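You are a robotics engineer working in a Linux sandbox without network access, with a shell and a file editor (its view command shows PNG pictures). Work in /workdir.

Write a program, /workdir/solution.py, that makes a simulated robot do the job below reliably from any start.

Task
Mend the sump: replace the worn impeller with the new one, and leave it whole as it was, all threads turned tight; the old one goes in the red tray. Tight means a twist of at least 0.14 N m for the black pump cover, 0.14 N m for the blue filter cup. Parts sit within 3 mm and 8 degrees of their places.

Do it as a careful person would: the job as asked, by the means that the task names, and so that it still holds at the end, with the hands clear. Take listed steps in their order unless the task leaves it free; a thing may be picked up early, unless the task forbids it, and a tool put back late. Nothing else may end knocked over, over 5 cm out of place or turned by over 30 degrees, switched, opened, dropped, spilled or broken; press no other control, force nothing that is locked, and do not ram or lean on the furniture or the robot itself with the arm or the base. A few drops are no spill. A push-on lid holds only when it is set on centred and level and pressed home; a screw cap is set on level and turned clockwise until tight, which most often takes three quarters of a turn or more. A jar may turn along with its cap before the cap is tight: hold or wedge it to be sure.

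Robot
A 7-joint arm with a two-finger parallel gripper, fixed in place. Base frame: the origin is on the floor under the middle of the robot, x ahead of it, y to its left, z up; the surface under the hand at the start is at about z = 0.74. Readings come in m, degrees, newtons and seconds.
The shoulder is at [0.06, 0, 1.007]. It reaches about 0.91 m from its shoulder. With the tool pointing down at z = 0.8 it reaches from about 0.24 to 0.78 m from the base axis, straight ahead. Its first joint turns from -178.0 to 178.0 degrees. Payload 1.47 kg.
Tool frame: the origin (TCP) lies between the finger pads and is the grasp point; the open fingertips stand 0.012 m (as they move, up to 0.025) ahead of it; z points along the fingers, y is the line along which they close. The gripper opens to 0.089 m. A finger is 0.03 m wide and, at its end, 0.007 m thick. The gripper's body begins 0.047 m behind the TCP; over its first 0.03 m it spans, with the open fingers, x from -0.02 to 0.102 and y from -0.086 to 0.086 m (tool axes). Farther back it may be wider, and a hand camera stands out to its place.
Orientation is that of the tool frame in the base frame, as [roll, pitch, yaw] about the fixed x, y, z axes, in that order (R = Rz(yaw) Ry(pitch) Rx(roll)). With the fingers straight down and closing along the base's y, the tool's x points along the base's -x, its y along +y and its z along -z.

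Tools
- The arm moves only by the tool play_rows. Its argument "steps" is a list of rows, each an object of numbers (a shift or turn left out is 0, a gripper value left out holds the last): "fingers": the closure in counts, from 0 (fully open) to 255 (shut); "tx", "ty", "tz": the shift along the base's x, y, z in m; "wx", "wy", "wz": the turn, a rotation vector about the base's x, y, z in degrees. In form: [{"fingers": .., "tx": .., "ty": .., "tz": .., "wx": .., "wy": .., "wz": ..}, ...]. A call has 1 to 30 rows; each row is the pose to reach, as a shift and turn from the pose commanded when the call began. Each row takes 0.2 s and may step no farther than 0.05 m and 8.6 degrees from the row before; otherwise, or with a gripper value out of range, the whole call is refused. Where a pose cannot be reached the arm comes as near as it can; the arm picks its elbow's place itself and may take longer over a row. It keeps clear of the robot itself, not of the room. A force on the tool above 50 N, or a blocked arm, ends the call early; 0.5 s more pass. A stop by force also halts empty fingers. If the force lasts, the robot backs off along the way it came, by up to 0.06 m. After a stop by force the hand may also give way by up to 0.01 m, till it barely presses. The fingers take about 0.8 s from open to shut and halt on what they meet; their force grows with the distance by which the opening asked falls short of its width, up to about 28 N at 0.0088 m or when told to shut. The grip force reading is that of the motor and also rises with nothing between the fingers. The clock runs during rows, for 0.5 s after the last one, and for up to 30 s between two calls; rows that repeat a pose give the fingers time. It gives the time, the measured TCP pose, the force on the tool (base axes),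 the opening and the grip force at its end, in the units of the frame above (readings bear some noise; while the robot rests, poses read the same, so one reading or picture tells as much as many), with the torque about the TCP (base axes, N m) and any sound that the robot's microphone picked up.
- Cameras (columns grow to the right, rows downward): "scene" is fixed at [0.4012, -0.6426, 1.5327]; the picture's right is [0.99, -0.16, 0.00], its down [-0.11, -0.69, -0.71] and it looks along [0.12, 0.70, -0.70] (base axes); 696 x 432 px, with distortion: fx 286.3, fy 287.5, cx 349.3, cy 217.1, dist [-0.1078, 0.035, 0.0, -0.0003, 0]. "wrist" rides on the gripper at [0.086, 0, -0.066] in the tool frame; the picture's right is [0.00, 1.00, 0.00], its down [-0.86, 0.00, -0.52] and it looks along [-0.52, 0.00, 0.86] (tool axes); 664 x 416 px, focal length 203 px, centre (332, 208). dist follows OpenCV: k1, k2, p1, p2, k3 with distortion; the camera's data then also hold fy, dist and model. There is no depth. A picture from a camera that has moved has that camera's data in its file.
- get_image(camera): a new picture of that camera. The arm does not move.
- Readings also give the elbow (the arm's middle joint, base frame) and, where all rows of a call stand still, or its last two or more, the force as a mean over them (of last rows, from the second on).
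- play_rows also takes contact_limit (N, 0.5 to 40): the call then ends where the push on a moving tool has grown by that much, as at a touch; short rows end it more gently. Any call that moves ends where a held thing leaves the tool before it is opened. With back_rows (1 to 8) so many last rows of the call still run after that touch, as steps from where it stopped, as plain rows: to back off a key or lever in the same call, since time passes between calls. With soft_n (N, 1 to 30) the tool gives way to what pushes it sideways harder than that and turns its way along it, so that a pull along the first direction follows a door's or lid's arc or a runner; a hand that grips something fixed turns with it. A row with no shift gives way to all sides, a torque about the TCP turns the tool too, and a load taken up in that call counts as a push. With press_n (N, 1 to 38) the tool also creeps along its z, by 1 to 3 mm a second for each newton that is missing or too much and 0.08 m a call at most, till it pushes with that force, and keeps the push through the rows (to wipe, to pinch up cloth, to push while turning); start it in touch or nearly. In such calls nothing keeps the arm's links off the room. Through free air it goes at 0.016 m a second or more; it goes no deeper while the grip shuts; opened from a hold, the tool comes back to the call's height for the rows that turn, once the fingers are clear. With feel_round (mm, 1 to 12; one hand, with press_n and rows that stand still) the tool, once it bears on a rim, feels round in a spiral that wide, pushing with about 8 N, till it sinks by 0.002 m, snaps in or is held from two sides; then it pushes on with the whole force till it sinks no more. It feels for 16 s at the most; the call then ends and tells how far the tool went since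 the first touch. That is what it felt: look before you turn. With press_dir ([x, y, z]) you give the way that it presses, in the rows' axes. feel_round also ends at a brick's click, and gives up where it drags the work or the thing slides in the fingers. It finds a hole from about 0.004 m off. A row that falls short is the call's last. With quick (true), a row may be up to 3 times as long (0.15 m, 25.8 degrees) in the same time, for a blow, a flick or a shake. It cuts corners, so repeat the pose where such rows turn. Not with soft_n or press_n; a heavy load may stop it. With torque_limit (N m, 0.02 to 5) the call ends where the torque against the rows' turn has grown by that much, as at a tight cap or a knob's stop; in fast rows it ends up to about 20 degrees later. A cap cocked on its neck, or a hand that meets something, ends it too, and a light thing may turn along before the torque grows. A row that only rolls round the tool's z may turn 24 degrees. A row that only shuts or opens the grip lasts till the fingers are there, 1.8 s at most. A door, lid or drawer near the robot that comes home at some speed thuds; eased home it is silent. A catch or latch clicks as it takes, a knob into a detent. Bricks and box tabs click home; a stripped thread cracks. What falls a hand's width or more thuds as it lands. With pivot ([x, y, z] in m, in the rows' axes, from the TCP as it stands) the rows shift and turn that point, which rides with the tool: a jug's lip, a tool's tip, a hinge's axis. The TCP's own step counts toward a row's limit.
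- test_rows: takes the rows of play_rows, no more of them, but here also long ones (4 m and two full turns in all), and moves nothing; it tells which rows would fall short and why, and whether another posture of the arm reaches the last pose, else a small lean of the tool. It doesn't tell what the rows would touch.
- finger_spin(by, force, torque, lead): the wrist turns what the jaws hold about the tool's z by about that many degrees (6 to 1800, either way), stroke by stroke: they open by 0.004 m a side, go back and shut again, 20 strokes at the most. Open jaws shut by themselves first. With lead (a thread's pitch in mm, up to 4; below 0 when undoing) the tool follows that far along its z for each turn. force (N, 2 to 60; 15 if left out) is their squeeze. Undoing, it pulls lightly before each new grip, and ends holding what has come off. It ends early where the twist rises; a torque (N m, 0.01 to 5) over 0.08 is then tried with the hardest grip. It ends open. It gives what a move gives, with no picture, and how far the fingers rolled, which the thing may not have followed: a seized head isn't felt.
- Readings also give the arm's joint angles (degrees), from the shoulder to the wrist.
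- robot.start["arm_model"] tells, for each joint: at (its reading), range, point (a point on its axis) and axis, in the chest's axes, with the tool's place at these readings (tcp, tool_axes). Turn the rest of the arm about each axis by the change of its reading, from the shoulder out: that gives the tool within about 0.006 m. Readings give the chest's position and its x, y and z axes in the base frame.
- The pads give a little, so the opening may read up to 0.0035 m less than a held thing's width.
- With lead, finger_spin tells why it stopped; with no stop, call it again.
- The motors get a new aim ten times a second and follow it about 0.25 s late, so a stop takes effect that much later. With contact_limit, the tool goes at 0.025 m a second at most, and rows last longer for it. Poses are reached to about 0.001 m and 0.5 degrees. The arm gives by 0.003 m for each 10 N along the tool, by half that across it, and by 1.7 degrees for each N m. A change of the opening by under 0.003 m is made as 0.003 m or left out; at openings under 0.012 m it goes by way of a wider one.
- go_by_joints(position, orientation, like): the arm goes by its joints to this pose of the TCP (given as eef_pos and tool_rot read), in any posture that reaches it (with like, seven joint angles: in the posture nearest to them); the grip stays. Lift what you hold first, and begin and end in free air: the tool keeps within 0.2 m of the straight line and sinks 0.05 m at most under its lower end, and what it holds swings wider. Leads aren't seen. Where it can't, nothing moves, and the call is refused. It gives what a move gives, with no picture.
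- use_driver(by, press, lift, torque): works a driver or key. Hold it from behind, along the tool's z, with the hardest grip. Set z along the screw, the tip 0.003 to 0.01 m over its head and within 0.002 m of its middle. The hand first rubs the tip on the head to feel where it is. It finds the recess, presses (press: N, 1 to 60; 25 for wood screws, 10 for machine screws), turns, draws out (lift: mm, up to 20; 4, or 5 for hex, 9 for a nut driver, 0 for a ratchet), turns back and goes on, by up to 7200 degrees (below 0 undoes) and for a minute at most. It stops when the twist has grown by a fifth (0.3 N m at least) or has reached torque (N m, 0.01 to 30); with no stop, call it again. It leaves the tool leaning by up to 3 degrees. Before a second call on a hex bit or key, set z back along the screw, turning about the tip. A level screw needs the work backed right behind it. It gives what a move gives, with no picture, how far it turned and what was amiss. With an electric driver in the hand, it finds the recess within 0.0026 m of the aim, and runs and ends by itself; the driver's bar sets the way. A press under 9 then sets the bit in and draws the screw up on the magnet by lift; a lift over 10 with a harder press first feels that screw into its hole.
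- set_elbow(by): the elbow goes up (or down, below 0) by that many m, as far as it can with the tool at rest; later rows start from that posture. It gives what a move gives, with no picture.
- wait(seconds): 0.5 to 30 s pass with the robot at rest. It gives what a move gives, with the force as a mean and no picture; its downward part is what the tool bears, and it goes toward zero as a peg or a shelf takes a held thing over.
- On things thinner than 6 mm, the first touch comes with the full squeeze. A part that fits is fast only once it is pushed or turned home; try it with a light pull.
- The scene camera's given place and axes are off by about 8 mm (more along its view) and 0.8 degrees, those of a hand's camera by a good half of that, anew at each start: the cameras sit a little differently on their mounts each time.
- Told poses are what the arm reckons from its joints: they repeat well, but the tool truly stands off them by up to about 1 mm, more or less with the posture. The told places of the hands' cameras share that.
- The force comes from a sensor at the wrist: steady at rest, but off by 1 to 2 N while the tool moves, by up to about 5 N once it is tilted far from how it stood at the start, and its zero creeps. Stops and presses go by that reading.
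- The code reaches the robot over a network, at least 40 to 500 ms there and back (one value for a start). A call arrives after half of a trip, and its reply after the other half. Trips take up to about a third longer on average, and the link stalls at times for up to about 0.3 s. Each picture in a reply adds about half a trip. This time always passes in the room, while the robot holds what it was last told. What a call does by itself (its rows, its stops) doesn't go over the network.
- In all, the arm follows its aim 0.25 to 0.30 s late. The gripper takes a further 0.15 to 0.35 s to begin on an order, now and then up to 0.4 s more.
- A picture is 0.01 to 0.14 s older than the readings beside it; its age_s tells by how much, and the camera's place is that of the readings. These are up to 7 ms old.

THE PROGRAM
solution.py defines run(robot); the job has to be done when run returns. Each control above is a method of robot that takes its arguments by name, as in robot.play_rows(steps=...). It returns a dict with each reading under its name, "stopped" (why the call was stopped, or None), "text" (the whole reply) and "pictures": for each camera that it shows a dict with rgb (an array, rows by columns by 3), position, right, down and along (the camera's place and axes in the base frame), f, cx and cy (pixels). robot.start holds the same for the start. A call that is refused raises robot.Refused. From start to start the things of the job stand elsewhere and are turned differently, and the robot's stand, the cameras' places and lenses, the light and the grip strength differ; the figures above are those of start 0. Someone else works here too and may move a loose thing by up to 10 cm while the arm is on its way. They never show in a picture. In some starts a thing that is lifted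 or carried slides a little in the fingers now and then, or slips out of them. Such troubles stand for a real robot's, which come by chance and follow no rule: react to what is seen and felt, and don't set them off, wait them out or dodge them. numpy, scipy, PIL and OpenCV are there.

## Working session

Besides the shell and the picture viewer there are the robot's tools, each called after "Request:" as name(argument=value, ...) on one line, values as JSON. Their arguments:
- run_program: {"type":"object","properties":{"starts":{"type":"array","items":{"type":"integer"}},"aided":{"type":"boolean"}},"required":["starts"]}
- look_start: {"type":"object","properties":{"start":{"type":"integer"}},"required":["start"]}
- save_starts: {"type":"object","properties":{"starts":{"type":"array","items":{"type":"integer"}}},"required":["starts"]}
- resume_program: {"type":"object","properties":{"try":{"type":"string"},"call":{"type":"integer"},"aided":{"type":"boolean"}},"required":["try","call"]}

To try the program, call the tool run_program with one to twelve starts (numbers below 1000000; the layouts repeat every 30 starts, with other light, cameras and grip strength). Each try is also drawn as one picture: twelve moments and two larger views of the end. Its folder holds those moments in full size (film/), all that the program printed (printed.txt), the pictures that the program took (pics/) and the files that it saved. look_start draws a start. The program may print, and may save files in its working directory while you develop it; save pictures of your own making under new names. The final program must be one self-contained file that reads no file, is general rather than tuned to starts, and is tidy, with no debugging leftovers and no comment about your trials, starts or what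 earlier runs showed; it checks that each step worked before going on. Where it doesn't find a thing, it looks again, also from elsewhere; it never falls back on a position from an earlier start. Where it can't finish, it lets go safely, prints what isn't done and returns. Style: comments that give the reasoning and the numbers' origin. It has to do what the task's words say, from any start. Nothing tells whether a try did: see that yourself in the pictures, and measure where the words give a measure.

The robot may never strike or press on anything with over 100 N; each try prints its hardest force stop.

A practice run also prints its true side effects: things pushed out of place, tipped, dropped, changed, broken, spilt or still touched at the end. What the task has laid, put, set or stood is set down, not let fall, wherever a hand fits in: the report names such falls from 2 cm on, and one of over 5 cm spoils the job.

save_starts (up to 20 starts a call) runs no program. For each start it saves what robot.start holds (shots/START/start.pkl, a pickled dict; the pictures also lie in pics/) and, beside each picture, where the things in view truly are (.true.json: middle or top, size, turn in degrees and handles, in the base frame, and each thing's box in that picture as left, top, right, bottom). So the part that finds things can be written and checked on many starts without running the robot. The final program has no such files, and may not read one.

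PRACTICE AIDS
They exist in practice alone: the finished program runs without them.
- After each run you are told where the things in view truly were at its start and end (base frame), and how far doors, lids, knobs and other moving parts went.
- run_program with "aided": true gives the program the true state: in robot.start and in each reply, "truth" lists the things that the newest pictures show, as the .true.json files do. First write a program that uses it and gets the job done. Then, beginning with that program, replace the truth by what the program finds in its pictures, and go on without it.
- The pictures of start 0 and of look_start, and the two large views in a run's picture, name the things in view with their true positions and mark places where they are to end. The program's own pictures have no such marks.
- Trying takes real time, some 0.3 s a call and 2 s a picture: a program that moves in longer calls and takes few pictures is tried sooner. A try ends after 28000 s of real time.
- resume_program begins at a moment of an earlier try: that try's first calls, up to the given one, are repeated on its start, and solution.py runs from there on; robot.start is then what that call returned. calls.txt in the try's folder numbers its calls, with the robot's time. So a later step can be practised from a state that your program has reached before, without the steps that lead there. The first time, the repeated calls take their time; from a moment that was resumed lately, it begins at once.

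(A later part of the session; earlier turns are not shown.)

Request:
run_program(starts=[1,2,3,6], aided=true)

```text
start 1: the program ran to its end; ended at 411 s after 240 calls; force stops 0; side effects: none; picture: runs/019_start1/film.png
truly, at the start (base frame, m): new impeller middle [0.418, -0.54, 0.752], turned -131.0 degrees; steel screen middle [0.65, -0.36, 0.821], turned -90.0 degrees; grey spray arm middle [0.65, -0.36, 0.864], turned -90.0 degrees; black pump cover middle [0.65, -0.36, 0.83], turned -90.0 degrees; blue filter cup middle [0.584, -0.36, 0.805], turned -90.0 degrees; red hub cap middle [0.65, -0.36, 0.882], turned -90.0 degrees; sump tray top [0.76, -0.06, 0.744], turned -90.0 degrees
truly, at the end (base frame, m): steel screen middle [0.65, -0.36, 0.821], turned -91.0 degrees; grey spray arm middle [0.65, -0.361, 0.864], turned -90.0 degrees; black pump cover middle [0.65, -0.36, 0.83], turned -85.0 degrees; blue filter cup middle [0.584, -0.36, 0.805], turned -86.0 degrees; red hub cap middle [0.65, -0.36, 0.882], turned -90.0 degrees; worn impeller middle [0.738, -0.085, 0.767], turned -94.0 degrees; sump tray top [0.76, -0.06, 0.744], turned -90.0 degrees; sump leaflet middle [0.895, -0.613, 0.873], turned -85.0 degrees; red tray middle [0.76, -0.06, 0.752], turned -90.0 degrees
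143 t 226.4 [   0.4    0.     0.4 -164.     0. ] gap 0.03 tcp [ 0.6508 -0.3629  0.8464] None
  SLID cover call 144 t 227.4 [ 0.000e+00 -1.000e-01 -3.000e-01  1.483e+02  0.000e+00] gap 0.03 tcp [ 0.6499 -0.363   0.8461] None
  SLID cover call 151 t 248.1 [ 0.1 -0.2  0.6 97.   0. ] gap 0.03 tcp [ 0.65   -0.3597  0.844 ] stopped in row 21: the torque grew by the amount asked; the commanded pose is now the measured one
  SLID cover call 152 t 249.3 [ 0.  -0.  -0.  38.8  0. ] gap 0.03 tcp [ 0.65   -0.3597  0.844 ] None
screw cover 353.8 -0.19 0.24 0.23 0.22 0.24 -85.0 [0.776, 0.884]
fit screen direct 0.0000
  SLID screen call 169 t 274.5 [-0.   0.5 -2.4  0.   0. ] gap 0.0624 tcp [ 0.6501 -0.3601  0.84  ] None
  SLID cup call 176 t 283.3 [0.7 0.4 5.3 0.  0. ] gap 0.012 tcp [ 0.4393 -0.2598  0.9305] None
  SLID cup call 178 t 288.4 [-1.00e-01 -6.00e-01 -3.00e-01  1.64e+02  1.00e+00] gap 0.012 tcp [ 0.5712 -0.3516  0.9302] None
  SLID cup call 179 t 289.4 [  -0.     0.     0.  -148.3    0. ] gap 0.012 tcp [ 0.5834 -0.3605  0.9302] None
  SLID cup call 180 t 290.2 [ -0.3   0.3   0.4 -15.7   0. ] gap 0.012 tcp [ 0.5839 -0.361   0.8976] None
  SLID cup call 183 t 311.5 [-1.00e-01 -3.00e-01 -7.00e-01  3.58e+02 -1.00e+00] gap 0.012 tcp [ 0.5838 -0.3601  0.8549] None
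fit cup direct 0.0280 feel 0.0000
  SLID cup call 184 t 312.3 [  -0.     0.    -0.  -356.9    0. ] gap 0.012 tcp [ 0.5838 -0.3601  0.8549] None
  SLID cup call 185 t 317.1 [  0.2   0.8  -0.2 196.    0. ] gap 0.012 tcp [ 0.5832 -0.3598  0.8527] None
  SLID cup call 186 t 318.1 [ -0.   -0.   -0.2 148.3   0. ] gap 0.012 tcp [ 0.5832 -0.3597  0.8525] None
  SLID cup call 194 t 339.2 [ 0.2  0.1  0.6 96.   0. ] gap 0.012 tcp [ 0.5838 -0.3582  0.8452] stopped in row 21: the torque grew by the amount asked; the commanded pose is now the measured one
  SLID cup call 195 t 340.4 [ 0.   0.   0.  37.5  0. ] gap 0.012 tcp [ 0.5838 -0.3582  0.8452] None
screw cup 352.5 -0.08 -0.01 0.21 0.22 0.24 -86.0 [0.776, 0.834]
fit ring direct 0.0000
  SLID ring call 212 t 365.4 [ 0.7 -0.2 -2.8  0.   0. ] gap 0.0561 tcp [ 0.6497 -0.3591  0.8685] None
fit arm direct 0.0000
  SLID arm call 225 t 383.7 [ 0.2 -0.1 -2.2  0.   0. ] gap 0.0669 tcp [ 0.6496 -0.361   0.8799] None
  SLID cap call 238 t 408.2 [-0.4  0.1 -3.2  0.   1. ] gap 0.0261 tcp [ 0.6496 -0.3606  0.8974] stopped in row 5: it sank and bears again, or is held from two sides; the commanded pose is now the measured one
   ['heard: snap'] 238
fit cap direct 0.0010 feel 0.0000

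start 2: the program ran to its end; ended at 432 s after 239 calls; force stops 0; side effects: none; picture: runs/019_start2/film.png
truly, at the start (base frame, m): new impeller middle [0.549, -0.4, 0.752], turned 24.0 degrees; steel screen middle [0.65, -0.26, 0.821], turned -90.0 degrees; grey spray arm middle [0.65, -0.26, 0.864], turned -90.0 degrees; black pump cover middle [0.65, -0.26, 0.83], turned -90.0 degrees; blue filter cup middle [0.584, -0.26, 0.805], turned -90.0 degrees; red hub cap middle [0.65, -0.26, 0.882], turned -90.0 degrees; sump tray top [0.76, 0.04, 0.744], turned -90.0 degrees
truly, at the end (base frame, m): steel screen middle [0.65, -0.26, 0.821], turned -90.0 degrees; grey spray arm middle [0.65, -0.26, 0.864], turned -90.0 degrees; blue filter cup middle [0.584, -0.26, 0.805], turned -85.0 degrees; red hub cap middle [0.65, -0.26, 0.883], turned -90.0 degrees; worn impeller middle [0.74, 0.013, 0.756], turned -90.0 degrees; red tray middle [0.759, 0.04, 0.752], turned -90.0 degrees; sump leaflet middle [0.933, -0.598, 0.873], turned -91.0 degrees
66.   0. ] gap 0.0179 tcp [ 0.6497 -0.2606  0.9308] None
  SLID new call 125 t 217.2 [ -0.2   0.6   0.2 -66.    0. ] gap 0.0179 tcp [ 0.6503 -0.2598  0.842 ] None
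fit new direct 0.0000
  SLID cover call 137 t 237.7 [ 1.00e-01  0.00e+00 -2.00e-01 -1.94e+02  0.00e+00] gap 0.03 tcp [ 0.6303 -0.2619  0.9296] None
  SLID cover call 138 t 238.9 [  -0.5    0.3   -0.2 -149.3    0. ] gap 0.03 tcp [ 0.6499 -0.2603  0.9294] None
  SLID cover call 139 t 240.9 [  0.5  -0.2   1.  -15.7   0. ] gap 0.03 tcp [ 0.6501 -0.2598  0.8814] None
fit cover direct 0.0000
  SLID cover call 143 t 250.2 [ 0.00e+00  1.00e-01 -3.00e-01  1.95e+02  0.00e+00] gap 0.03 tcp [ 0.65   -0.2602  0.8451] None
  SLID cover call 144 t 251.4 [-0.000e+00  1.000e-01 -2.000e-01  1.493e+02  0.000e+00] gap 0.03 tcp [ 0.65   -0.2602  0.8449] None
  SLID cover call 151 t 274.2 [-0.   0.1  0.6 96.   0. ] gap 0.03 tcp [ 0.6499 -0.2599  0.8442] stopped in row 20: the torque grew by the amount asked; the commanded pose is now the measured one
  SLID cover call 152 t 275.6 [ 0.   0.   0.  38.5  0. ] gap 0.03 tcp [ 0.6499 -0.2599  0.8442] None
screw cover 353.5 -0.18 0.0 0.24 0.25 0.14 -84.0 [0.776, 0.884]
fit screen direct 0.0000
  SLID cup call 178 t 320.0 [ -1.1  -0.6  -0.4 163.    0. ] gap 0.0122 tcp [ 0.5712 -0.2504  0.9299] None
  SLID cup call 179 t 321.2 [   0.6   -0.2    0.  -148.4    0. ] gap 0.0122 tcp [ 0.5842 -0.26    0.9299] None
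  SLID cup call 180 t 322.2 [  0.2  -0.1   0.9 -15.6   0. ] gap 0.0122 tcp [ 0.5841 -0.2601  0.8968] None
fit cup direct 0.0000
  SLID cup call 184 t 332.0 [ -0.    0.5  -0.2 196.    0. ] gap 0.0122 tcp [ 0.584  -0.2599  0.8486] None
  SLID cup call 185 t 333.2 [  0.   -0.   -0.2 149.3   0. ] gap 0.0122 tcp [ 0.584  -0.2599  0.8484] None
  SLID cup call 193 t 355.8 [ 0.  -0.   0.6 97.   0. ] gap 0.0122 tcp [ 0.584  -0.2601  0.846 ] stopped in row 21: the torque grew by the amount asked; the commanded pose is now the measured one
  SLID cup call 194 t 357.1 [ 0.   0.   0.  38.3  0. ] gap 0.0122 tcp [ 0.584  -0.2601  0.846 ] None
screw cup 353.3 -0.14 -0.01 0.2 0.25 0.23 -85.0 [0.776, 0.834]
fit ring direct 0.0000
  SLID ring call 211 t 383.0 [-0.4  0.1 -1.7  0.   0. ] gap 0.0559 tcp [ 0.6499 -0.26    0.8689] None
fit arm direct 0.0000
  SLID cap call 237 t 429.8 [-0.8 -0.3 -4.5  0.   0. ] gap 0.0258 tcp [ 0.6499 -0.2608  0.8973] stopped in row 5: it sank and bears again, or is held from two sides; the commanded pose is now the measured one
fit cap direct 0.0090 feel 0.0010

start 3: the program ran to its end; ended at 484 s after 239 calls; force stops 0; side effects: none; picture: runs/019_start3/film.png
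truly, at the start (base frame, m): new impeller middle [0.463, -0.126, 0.752], turned -121.0 degrees; steel screen middle [0.65, -0.21, 0.821], turned -90.0 degrees; yellow bearing ring middle [0.65, -0.21, 0.85], turned -90.0 degrees; grey spray arm middle [0.65, -0.21, 0.864], turned -90.0 degrees; black pump cover middle [0.65, -0.21, 0.83], turned -90.0 degrees; blue filter cup middle [0.584, -0.21, 0.805], turned -90.0 degrees; red hub cap middle [0.65, -0.21, 0.882], turned -90.0 degrees; sump tray top [0.76, 0.09, 0.744], turned -90.0 degrees
truly, at the end (base frame, m): steel screen middle [0.65, -0.21, 0.821], turned -90.0 degrees; grey spray arm middle [0.651, -0.21, 0.864], turned -90.0 degrees; blue filter cup middle [0.584, -0.21, 0.805], turned -86.0 degrees; red hub cap middle [0.65, -0.21, 0.883], turned -91.0 degrees; worn impeller middle [0.74, 0.065, 0.756], turned -90.0 degrees; red tray middle [0.76, 0.09, 0.752], turned -90.0 degrees
 164.    0. ] gap 0.03 tcp [ 0.6446 -0.1911  0.9305] None
  SLID cover call 138 t 266.1 [ 6.000e-01 -1.000e-01  1.000e-01 -1.483e+02  0.000e+00] gap 0.03 tcp [ 0.6507 -0.2108  0.9296] None
  SLID cover call 139 t 267.4 [ -1.1   0.4   0.6 -15.7   0. ] gap 0.03 tcp [ 0.6503 -0.2107  0.8822] None
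fit cover direct 0.0000
  SLID cover call 143 t 277.7 [-1.10e+00 -1.20e+00 -1.00e-01  1.96e+02  0.00e+00] gap 0.03 tcp [ 0.6498 -0.2114  0.8451] None
  SLID cover call 144 t 279.0 [-1.000e-01  2.000e-01 -2.000e-01  1.483e+02  0.000e+00] gap 0.03 tcp [ 0.6496 -0.2114  0.8449] None
  SLID cover call 151 t 301.8 [-0.4  0.4  0.5 96.   0. ] gap 0.03 tcp [ 0.6497 -0.2115  0.8426] stopped in row 21: the torque grew by the amount asked; the commanded pose is now the measured one
  SLID cover call 152 t 303.3 [ 0.  -0.   0.  39.9  0. ] gap 0.03 tcp [ 0.6497 -0.2115  0.8426] None
screw cover 354.9 -0.25 -0.03 0.22 0.24 0.23 -86.0 [0.776, 0.884]
fit screen direct 0.0000
  SLID cup call 178 t 352.6 [2.00e-01 1.00e-01 6.00e-01 1.63e+02 0.00e+00] gap 0.0122 tcp [ 0.5717 -0.2144  0.9299] None
  SLID cup call 179 t 353.9 [ 1.000e-01  6.000e-01 -8.000e-01 -1.484e+02  0.000e+00] gap 0.0122 tcp [ 0.5841 -0.2104  0.9301] None
  SLID cup call 180 t 355.2 [ -0.1  -0.6   0.4 -15.6   0. ] gap 0.0122 tcp [ 0.5837 -0.2103  0.8945] None
fit cup direct 0.0000
  SLID cup call 184 t 365.7 [ -0.6  -0.6  -0.  196.    0. ] gap 0.0122 tcp [ 0.5838 -0.2103  0.8485] None
  SLID cup call 185 t 367.1 [  0.    0.2  -0.2 149.3   0. ] gap 0.0122 tcp [ 0.5839 -0.2102  0.8483] None
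  SLID cup call 193 t 391.5 [-0.3  0.2  0.5 96.   0. ] gap 0.0122 tcp [ 0.5838 -0.2112  0.8461] stopped in row 21: the torque grew by the amount asked; the commanded pose is now the measured one
  SLID cup call 194 t 393.0 [-0.   0.   0.  38.5  0. ] gap 0.0122 tcp [ 0.5838 -0.2112  0.8461] None
screw cup 353.5 -0.17 0.19 0.23 0.21 0.22 -86.0 [0.776, 0.834]
fit ring direct 0.0000
  SLID ring call 211 t 421.2 [-0.2 -1.  -1.9  0.   0. ] gap 0.0559 tcp [ 0.6492 -0.211   0.8686] None
  SLID arm call 219 t 435.4 [ 0.6 -1.8 -0.3  0.   0. ] gap 0.0471 tcp [ 0.3405 -0.2098  0.9294] None
  SLID arm call 220 t 439.3 [-0.2  1.5  0.6  0.   0. ] gap 0.0471 tcp [ 0.65 -0.21  0.93] None
fit arm direct 0.0000
  SLID cap call 237 t 479.7 [-0.5 -0.1 -3.9  0.   1. ] gap 0.0258 tcp [ 0.6495 -0.2104  0.8979] stopped in row 5: it sank and bears again, or is held from two sides; the commanded pose is now the measured one
fit cap direct 0.0010 feel 0.0010

start 6: the program ran to its end; ended at 421 s after 239 calls; force stops 0; side effects: none; picture: runs/019_start6/film.png
truly, at the start (base frame, m): new impeller middle [0.439, -0.143, 0.752], turned 126.0 degrees; steel screen middle [0.65, -0.16, 0.821], turned -90.0 degrees; yellow bearing ring middle [0.65, -0.16, 0.85], turned -90.0 degrees; grey spray arm middle [0.65, -0.16, 0.864], turned -90.0 degrees; black pump cover middle [0.65, -0.16, 0.83], turned -90.0 degrees; blue filter cup middle [0.584, -0.16, 0.805], turned -90.0 degrees; red hub cap middle [0.65, -0.16, 0.882], turned -90.0 degrees; sump tray top [0.76, 0.14, 0.744], turned -90.0 degrees
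truly, at the end (base frame, m): steel screen middle [0.65, -0.16, 0.821], turned -90.0 degrees; yellow bearing ring middle [0.65, -0.16, 0.85], turned -90.0 degrees; grey spray arm middle [0.65, -0.16, 0.864], turned -90.0 degrees; black pump cover middle [0.65, -0.16, 0.83], turned -85.0 degrees; blue filter cup middle [0.584, -0.16, 0.805], turned -87.0 degrees; red hub cap middle [0.65, -0.16, 0.882], turned -90.0 degrees; worn impeller middle [0.74, 0.115, 0.756], turned -90.0 degrees; sump tray top [0.76, 0.14, 0.744], turned -90.0 degrees; sump leaflet middle [0.882, -0.415, 0.873], turned -87.0 degrees; red tray middle [0.76, 0.14, 0.752], turned -90.0 degrees
595  0.842 ] None
fit new direct 0.0000
  SLID cover call 137 t 237.2 [ -1.5  -1.2  -0.3 165.    0. ] gap 0.0299 tcp [ 0.6441 -0.1784  0.9298] None
  SLID cover call 138 t 238.3 [   0.6    0.2    1.1 -149.3    0. ] gap 0.0299 tcp [ 0.6502 -0.1598  0.9299] None
  SLID cover call 139 t 239.4 [ -0.6  -0.4  -0.3 -15.7   0. ] gap 0.0299 tcp [ 0.6496 -0.1602  0.8816] None
fit cover direct 0.0000
  SLID cover call 143 t 248.6 [  1.8   0.9  -0.5 196.    0. ] gap 0.0299 tcp [ 0.6505 -0.1609  0.8461] None
  SLID cover call 144 t 249.8 [ 1.000e-01 -1.000e-01 -2.000e-01  1.483e+02  0.000e+00] gap 0.0299 tcp [ 0.6501 -0.1609  0.8459] None
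  SLID cover call 151 t 271.1 [ 0.1 -0.3  0.6 96.   0. ] gap 0.0299 tcp [ 0.6501 -0.1583  0.8436] stopped in row 21: the torque grew by the amount asked; the commanded pose is now the measured one
  SLID cover call 152 t 272.4 [ 0.   0.   0.  38.9  0. ] gap 0.0299 tcp [ 0.6501 -0.1583  0.8436] None
screw cover 353.9 -0.09 -0.02 0.24 0.24 0.21 -85.0 [0.776, 0.884]
fit screen direct 0.0000
  SLID screen call 169 t 297.2 [-0.3  0.8 -2.4  0.   0. ] gap 0.0624 tcp [ 0.6502 -0.1603  0.8395] None
  SLID cup call 178 t 312.1 [ -2.    0.4  -0.3 163.    0. ] gap 0.0121 tcp [ 0.5751 -0.1724  0.9304] None
  SLID cup call 179 t 313.2 [   0.8   -0.6    0.6 -148.4    0. ] gap 0.0121 tcp [ 0.5843 -0.1602  0.93  ] None
  SLID cup call 180 t 314.3 [ -0.5   0.2  -0.1 -15.6   0. ] gap 0.0121 tcp [ 0.5839 -0.1598  0.8939] None
fit cup direct 0.0000
  SLID cup call 184 t 323.9 [ 1.50e+00  2.00e-01 -1.00e-01  1.96e+02  0.00e+00] gap 0.0121 tcp [ 0.5841 -0.1597  0.8478] None
  SLID cup call 185 t 325.1 [ 0.000e+00 -1.000e-01 -2.000e-01  1.483e+02  0.000e+00] gap 0.0121 tcp [ 0.5839 -0.1597  0.8476] None
  SLID cup call 193 t 347.4 [ 0.2 -0.5  0.6 95.   0. ] gap 0.0121 tcp [ 0.584  -0.1587  0.8455] stopped in row 21: the torque grew by the amount asked; the commanded pose is now the measured one
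  SLID cup call 194 t 348.7 [-0.   0.   0.  40.1  0. ] gap 0.0121 tcp [ 0.584  -0.1587  0.8455] None
screw cup 355.1 -0.1 -0.01 0.2 0.24 0.21 -87.0 [0.776, 0.834]
fit ring direct 0.0000
fit arm direct 0.0000
  SLID arm call 224 t 393.8 [ 0.1 -0.1 -2.3  0.   0. ] gap 0.0668 tcp [ 0.6501 -0.1603  0.8796] None
  SLID cap call 237 t 418.1 [-0.6  0.2 -3.8  0.   0. ] gap 0.026 tcp [ 0.6502 -0.1604  0.8965] stopped in row 5: it sank and bears again, or is held from two sides; the commanded pose is now the measured one
   ['heard: snap'] 237
fit cap direct 0.0010 feel 0.0000
```

```bash
cd /workdir; ls; ls dev runs; cat dev/arm.py
```

```text
cams.py
dev
pics
runs
shots
solution.py
start0
tab.py
dev:
arm.py
e1.py
e10.py
e11.py
e12.py
e2.py
e3.py
e4.py
e5.py
e6.py
e7.py
e8.py
e9.py
lib.py
mont.py
p.sh
rect.py

runs:
002_start1
004_start7
005_start4
006_start4
007_start4
008_start4
009_start4
010_start4
011_start4
012_start4
013_start4
014_start4
015_start4
016_start4
017_start4
018_start4
019_start1
019_start2
019_start3
019_start6
import numpy as np
from scipy.spatial.transform import Rotation

SHOULDER = np.array([0.06, 0.0, 1.007])
OPEN = 0.0889
def attitude(yaw, lean=(0.0, 0.0)):
    return Rotation.from_rotvec([lean[0], lean[1], 0], degrees=True) * Rotation.from_euler("xyz", [180, 0, yaw], degrees=True)
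def bearing(p):
    return np.degrees(np.arctan2(p[1] - SHOULDER[1], p[0] - SHOULDER[0]))
def nearest(angle, to, period=360.0):
    return angle + period * round((to - angle) / period)

class Arm:
    def __init__(self, robot):
        self.robot = robot
        self.now = robot.start
        self.hook = None
        self.yaw = bearing(self.pos) - self.now["joint angles"][6]
        self.adopt()
    @property
    def pos(self): return np.array(self.now["eef_pos"], float)
    @property
    def rot(self): return Rotation.from_euler("xyz", self.now["tool_rot"], degrees=True)
    @property
    def gap(self): return self.now["finger_gap"]
    def adopt(self):
        self.p = self.pos
        z = self.rot.apply([0, 0, 1])
        axis = np.cross([0, 0, -1], z)
        s = np.linalg.norm(axis)
        self.lean = axis[:2] / max(s, 1e-9) * np.degrees(np.arctan2(s, -z[2]))
        x = (Rotation.from_rotvec([*self.lean, 0], degrees=True).inv() * self.rot).apply([1, 0, 0])
        self.yaw = nearest(np.degrees(np.arctan2(x[1], x[0])), self.yaw)
    def play(self, rows, **kw):
        self.now = self.robot.play_rows(steps=rows, **kw)
        if self.hook: self.hook(self)
        return self.now["stopped"] or ("out of reach" if "out of reach" in self.now["text"] else None)
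    def move(self, p=None, yaw=None, lean=None, step=0.04, turn=8.0, rest=0, gap=None, **kw):
        goal = np.r_[self.p if p is None else p, self.yaw if yaw is None else yaw, self.lean if lean is None else lean]
        while True:
            here = np.r_[self.p, self.yaw, self.lean]
            d = goal - here
            n = max(1, int(np.ceil(max(np.linalg.norm(d[:3]) / step, (abs(d[3]) + np.linalg.norm(d[4:])) / turn) - 1e-6)))
            m = min(n, 30 - rest, int(170 / turn))
            back = attitude(here[3], here[4:]).inv()
            rows = []
            for i in [*range(1, m + 1), *[m] * rest]:
                q = here + d * i / n
                w = (attitude(q[3], q[4:]) * back).as_rotvec(degrees=True)
                rows.append(dict(zip(("tx", "ty", "tz", "wx", "wy", "wz"), map(float, [*(q - here)[:3], *w]))))
                if gap is not None: rows[-1]["fingers"] = closure(gap)
            why = self.play(rows, **kw)
            if why:
                self.yaw = (here[3] + q[3]) / 2
                self.adopt()
                if "row's line" in why and np.linalg.norm(d[:3]) > 1e-6:
                    f = np.dot(self.pos - here[:3], d[:3]) / np.dot(d[:3], d[:3])
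                    q = here + d * np.clip(f, 0, 1)
                    self.p, self.yaw, self.lean = q[:3], q[3], q[4:]
                return why
            self.p, self.yaw, self.lean = q[:3], q[3], q[4:]
            if m == n: return None
    def to_z(self, z, **kw): return self.move([self.p[0], self.p[1], z], **kw)
    def fingers(self, gap):
        self.play([{"fingers": closure(gap)}]); return self.gap
def closure(gap): return int(round(255 * (1 - np.clip(gap / OPEN, 0, 1))))
```

```bash
cd /workdir; cat dev/e12.py; for s in 1 2 3 6; do echo == $s; grep -E "MOVED|LOST|STOP|ERR|unscrew" runs/019_start$s/printed.txt | cut -c1-200 | head -20; done
```

```text
import pickle
NAMES=dict(cap='red hub cap',arm='grey spray arm',ring='yellow bearing ring',cup='blue filter cup',screen='steel screen',cover='black pump cover',worn='worn impeller',new='new impeller',tray='red tray')
G=dict(cap=(.027,.873,.026),arm=(.026,.856,.047),ring=(.0265,.844,.036),cup=(.070,.776,.012),screen=(.030,.812,.042),cover=(.067,.776,.030),worn=(.039,.778,.018),new=(.039,.778,.018))
def run(robot):
    a=Arm(robot); T={}; st=dict(held=None,ref=None,n=0)
    def upd(tr,tag=''):
        for t in tr:
            for k,n in NAMES.items():
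                if t['name']==n:
                    c=np.array(t['centre'])
                    if k==st['held']:
                        o=np.r_[a.rot.inv().apply(c-a.pos)*1000,(t['yaw']-a.yaw+180)%360-180,t['tilt']]
                        if st['ref'] is None: st['ref']=o
                        elif np.abs(o-st['ref'])[:3].max()>1.5 or np.abs(o-st['ref'])[3:].max()>2:
                            print('  SLID',k,'call',st['n'],'t',a.now['t'],np.round(o-st['ref'],1),'gap',a.gap,'tcp',a.pos,a.now['stopped']); st['ref']=o
                    elif k in T and np.linalg.norm(c-T[k]['centre'])>0.005:
                        print('  MOVED',k,'call',st['n'],'t',a.now['t'],T[k]['centre'],T[k]['yaw'],'->',t['centre'],t['yaw'],'tilt',t['tilt'],'tcp',a.pos)
                    T[k]=t
    def hook(a):
        st['n']+=1; upd(a.now['truth'])
        if 'heard' in a.now['text']: print('  ',[l for l in a.now['text'].split('\n') if 'heard' in l],st['n'])
        if a.now['stopped'] and 'as much as' not in a.now['stopped'] and 'amount' not in a.now['stopped'] and 'sank' not in a.now['stopped']: print('  STOP',a.now['stopped'],st['n'])
    def look(): st['n']+=1; upd(robot.get_image(camera='wrist')['truth'])
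    a.hook=hook; upd(robot.start['truth'])
    S=np.array(T['screen']['centre'][:2]); az=bearing(S)
    r=robot.go_by_joints(position=[0.45,S[1]*0.6,1.05],orientation=[180,0,-90],like=[az,0,0,100,0,80,90+az]); a.now=r; a.yaw=-90; a.adopt(); st['n']+=1
    print('joints',r['joint angles'],r['t']); a.move(yaw=-90,lean=(0,0)); look()
    HI=0.93
    def xy(k): return np.array(T[k]['centre'][:2])
    def grab(k,yaw=None):
        off,_,w=G[k]
        for i in range(3):
            a.move([*xy(k),HI],yaw=yaw,gap=w+0.02); p=xy(k); look()
            if np.linalg.norm(p-xy(k))>0.003: continue
            if T[k]['tilt']>5: raise RuntimeError(k+' tilted')
            z=T[k]['foot_top_z'][0]+off
            a.to_z(z+0.03); 
            if np.linalg.norm(p-xy(k))>0.003: a.to_z(HI); continue
            a.to_z(z,contact_limit=5); a.fingers(0); st.update(held=k,ref=None); upd(a.now['truth'])
            if abs(a.gap-w)<0.004: return
            st['held']=None; a.fingers(w+0.02); a.to_z(HI)
        raise RuntimeError('no grip '+k)
    def lost(k):
        if a.gap<G[k][2]-0.004 or a.now['finger_force']<5:
            st['held']=None; look(); print('  LOST',k,T[k]); a.fingers(0.06); a.move(rest=3); a.to_z(HI); look(); print('  lies',T[k]); return True
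    def drop(k): a.fingers(G[k][2]+0.02); st['held']=None
    def park(k,p,yaw=-90):
        a.to_z(HI); look(); a.move([*p,HI],yaw=yaw); a.to_z(0.74+G[k][0]+0.02)
        if lost(k): return
        a.to_z(0.73+G[k][0],contact_limit=3); drop(k); a.to_z(HI)
    def fit(k,p,yaw,top,press=8):
        for i in range(3):
            grab(k,nearest(T[k]['yaw'],-90,180 if k in('cup','arm','new') else 360) if k in('cup','arm','new','screen') else -90); y0=T[k]['yaw']-a.yaw
            a.to_z(HI); look(); a.move([*p,HI],yaw=yaw-nearest(y0,0,180)); a.to_z(top+G[k][0]+0.01)
            if not lost(k): break
        e=p-xy(k); a.move(a.p+[*e,0]); want=G[k][1]+(0.004 if k in('cup','cover') else 0)
        a.to_z(want+G[k][0]-0.002,contact_limit=4); s=f"fit {k} direct {T[k]['foot_top_z'][0]-want:.4f}"
        for i in range(3):
            if T[k]['foot_top_z'][0]-want<0.0015 and (k!='cap' or i): break
            a.play([{'tz':0.0}]*5,press_n=press,feel_round=3); a.adopt(); s+=f" feel {T[k]['foot_top_z'][0]-want:.4f}"
            if T[k]['foot_top_z'][0]-want>0.0015: a.to_z(want+G[k][0]-0.002,contact_limit=6); s+=f" down {T[k]['foot_top_z'][0]-want:.4f}"
        print(s)
    def regrip(k,c,yaw):
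        z=a.pos[2]; st['held']=None; a.fingers(G[k][2]+0.014)
        if k=='cup': a.move([*c,z+0.02])
        a.move(yaw=yaw,lean=(0,0),turn=8); a.move([*c,z]); a.fingers(0); st.update(held=k,ref=None)
    def unscrew(k):
        grab(k,-90); c=xy(k); a.move(a.p+[0,0,0.0001],yaw=-84,rest=2); m=a.now['moment'][2]
        a.move(a.p+[0,0,0.002],yaw=90); regrip(k,c,-90); a.move(a.p+[0,0,0.003],yaw=100); z=a.pos[2]; a.move(a.p+[0,0,0.004]); print('unscrew',k,m,round(a.pos[2]-z,4),a.now['joint angles'])
        a.move(yaw=90)
    def screw(k):
        c=xy(k); y=a.yaw; a.move(a.p+[0,0,-0.002]); a.move(a.p+[0,0,-0.002],yaw=y-180); regrip(k,c,y); a.move(a.p+[0,0,-0.0015],yaw=y-135)
        a.move(a.p+[0,0,-0.0007],yaw=y-200,turn=2,torque_limit=0.22); s=f'screw {k} {y-a.yaw+180:.1f} {a.now["moment"][2]}'
        for i in range(4):
            a.move(yaw=a.yaw-0.5,rest=2); s+=f' {a.now["moment"][2]}'
            if a.now['moment'][2]>0.3: break
        print(s,T[k]['yaw'],T[k]['foot_top_z']); drop(k); a.to_z(HI)
    # parking
    obst=[(S,0.16),(xy('new'),0.07),(S+[0.11,0.3],0.08)]; spot={}
    g=np.array([(x,y) for x in np.arange(0.3,0.7,0.02) for y in S[1]+np.arange(-0.5,0.5,0.02)]); r=np.hypot(g[:,0]-0.06,g[:,1]); g=g[(r>0.30)&(r<0.66)]
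    for k,rad in [('cover',0.07),('screen',0.11),('cup',0.05),('arm',0.05),('ring',0.045),('cap',0.045)]:
        offs=[(0,d) for d in ((-0.13,-0.06,0,0.06,0.13) if k=='arm' else (0,))]
        ok=np.all([np.linalg.norm(g+o-c,axis=1)>rad+R for c,R in obst for o in offs],axis=0)
        p=g[ok][np.argmin(np.linalg.norm(g[ok]-S,axis=1))]; spot[k]=p; obst+=[(p+o,rad) for o in offs]
    try:
        for k in ('cap','arm','ring'): grab(k,-90); park(k,spot[k])
        C=xy('cup'); unscrew('cup'); park('cup',spot['cup']); grab('screen',-90); park('screen',spot['screen']); unscrew('cover'); park('cover',spot['cover'])
        a.move([*S,HI]); look()
        for i in range(3):
            grab('worn',-90); a.to_z(0.88); look(); a.move([0.74,S[1]+0.275,0.85]); 
            if not lost('worn'): break
        a.to_z(0.775,contact_limit=3); drop('worn'); a.to_z(0.85); a.move([0.6,S[1]+0.2,HI])
        fit('new',S,-90,0.792); drop('new'); a.to_z(HI)
        fit('cover',S,90,0.805); screw('cover')
        fit('screen',S,-90,0.844); drop('screen'); a.to_z(HI)
        fit('cup',C,90,0.815); screw('cup')
        for k in ('ring','arm'): fit(k,S,-90,0.884); drop(k); a.to_z(HI)
        fit('cap',S,-90,0.884,36); drop('cap'); a.to_z(HI)
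    except RuntimeError as e: print('ERR',e)
== 1
unscrew cup -0.22 0.0035 [-55.1, 42.1, 29.0, 80.5, -21.8, 62.9, -122.1]
unscrew cover -0.22 0.0038 [-49.2, 59.2, 37.7, 54.0, -33.1, 75.9, -118.2]
== 2
unscrew cup -0.22 0.0032 [-51.9, 32.3, 30.8, 96.9, -19.2, 56.2, -114.0]
unscrew cover -0.22 0.0041 [-56.2, 53.1, 51.6, 75.2, -41.4, 71.0, -103.0]
== 3
unscrew cup -0.25 0.0041 [-47.1, 28.1, 28.9, 102.4, -16.0, 53.8, -111.6]
unscrew cover -0.26 0.0047 [-52.1, 46.9, 46.7, 82.4, -35.6, 66.2, -100.0]
== 6
unscrew cup -0.23 0.004 [-49.9, 26.9, 36.9, 107.0, -19.6, 52.7, -104.0]
unscrew cover -0.22 0.0038 [-51.5, 45.3, 49.6, 87.4, -36.4, 64.7, -94.2]
```

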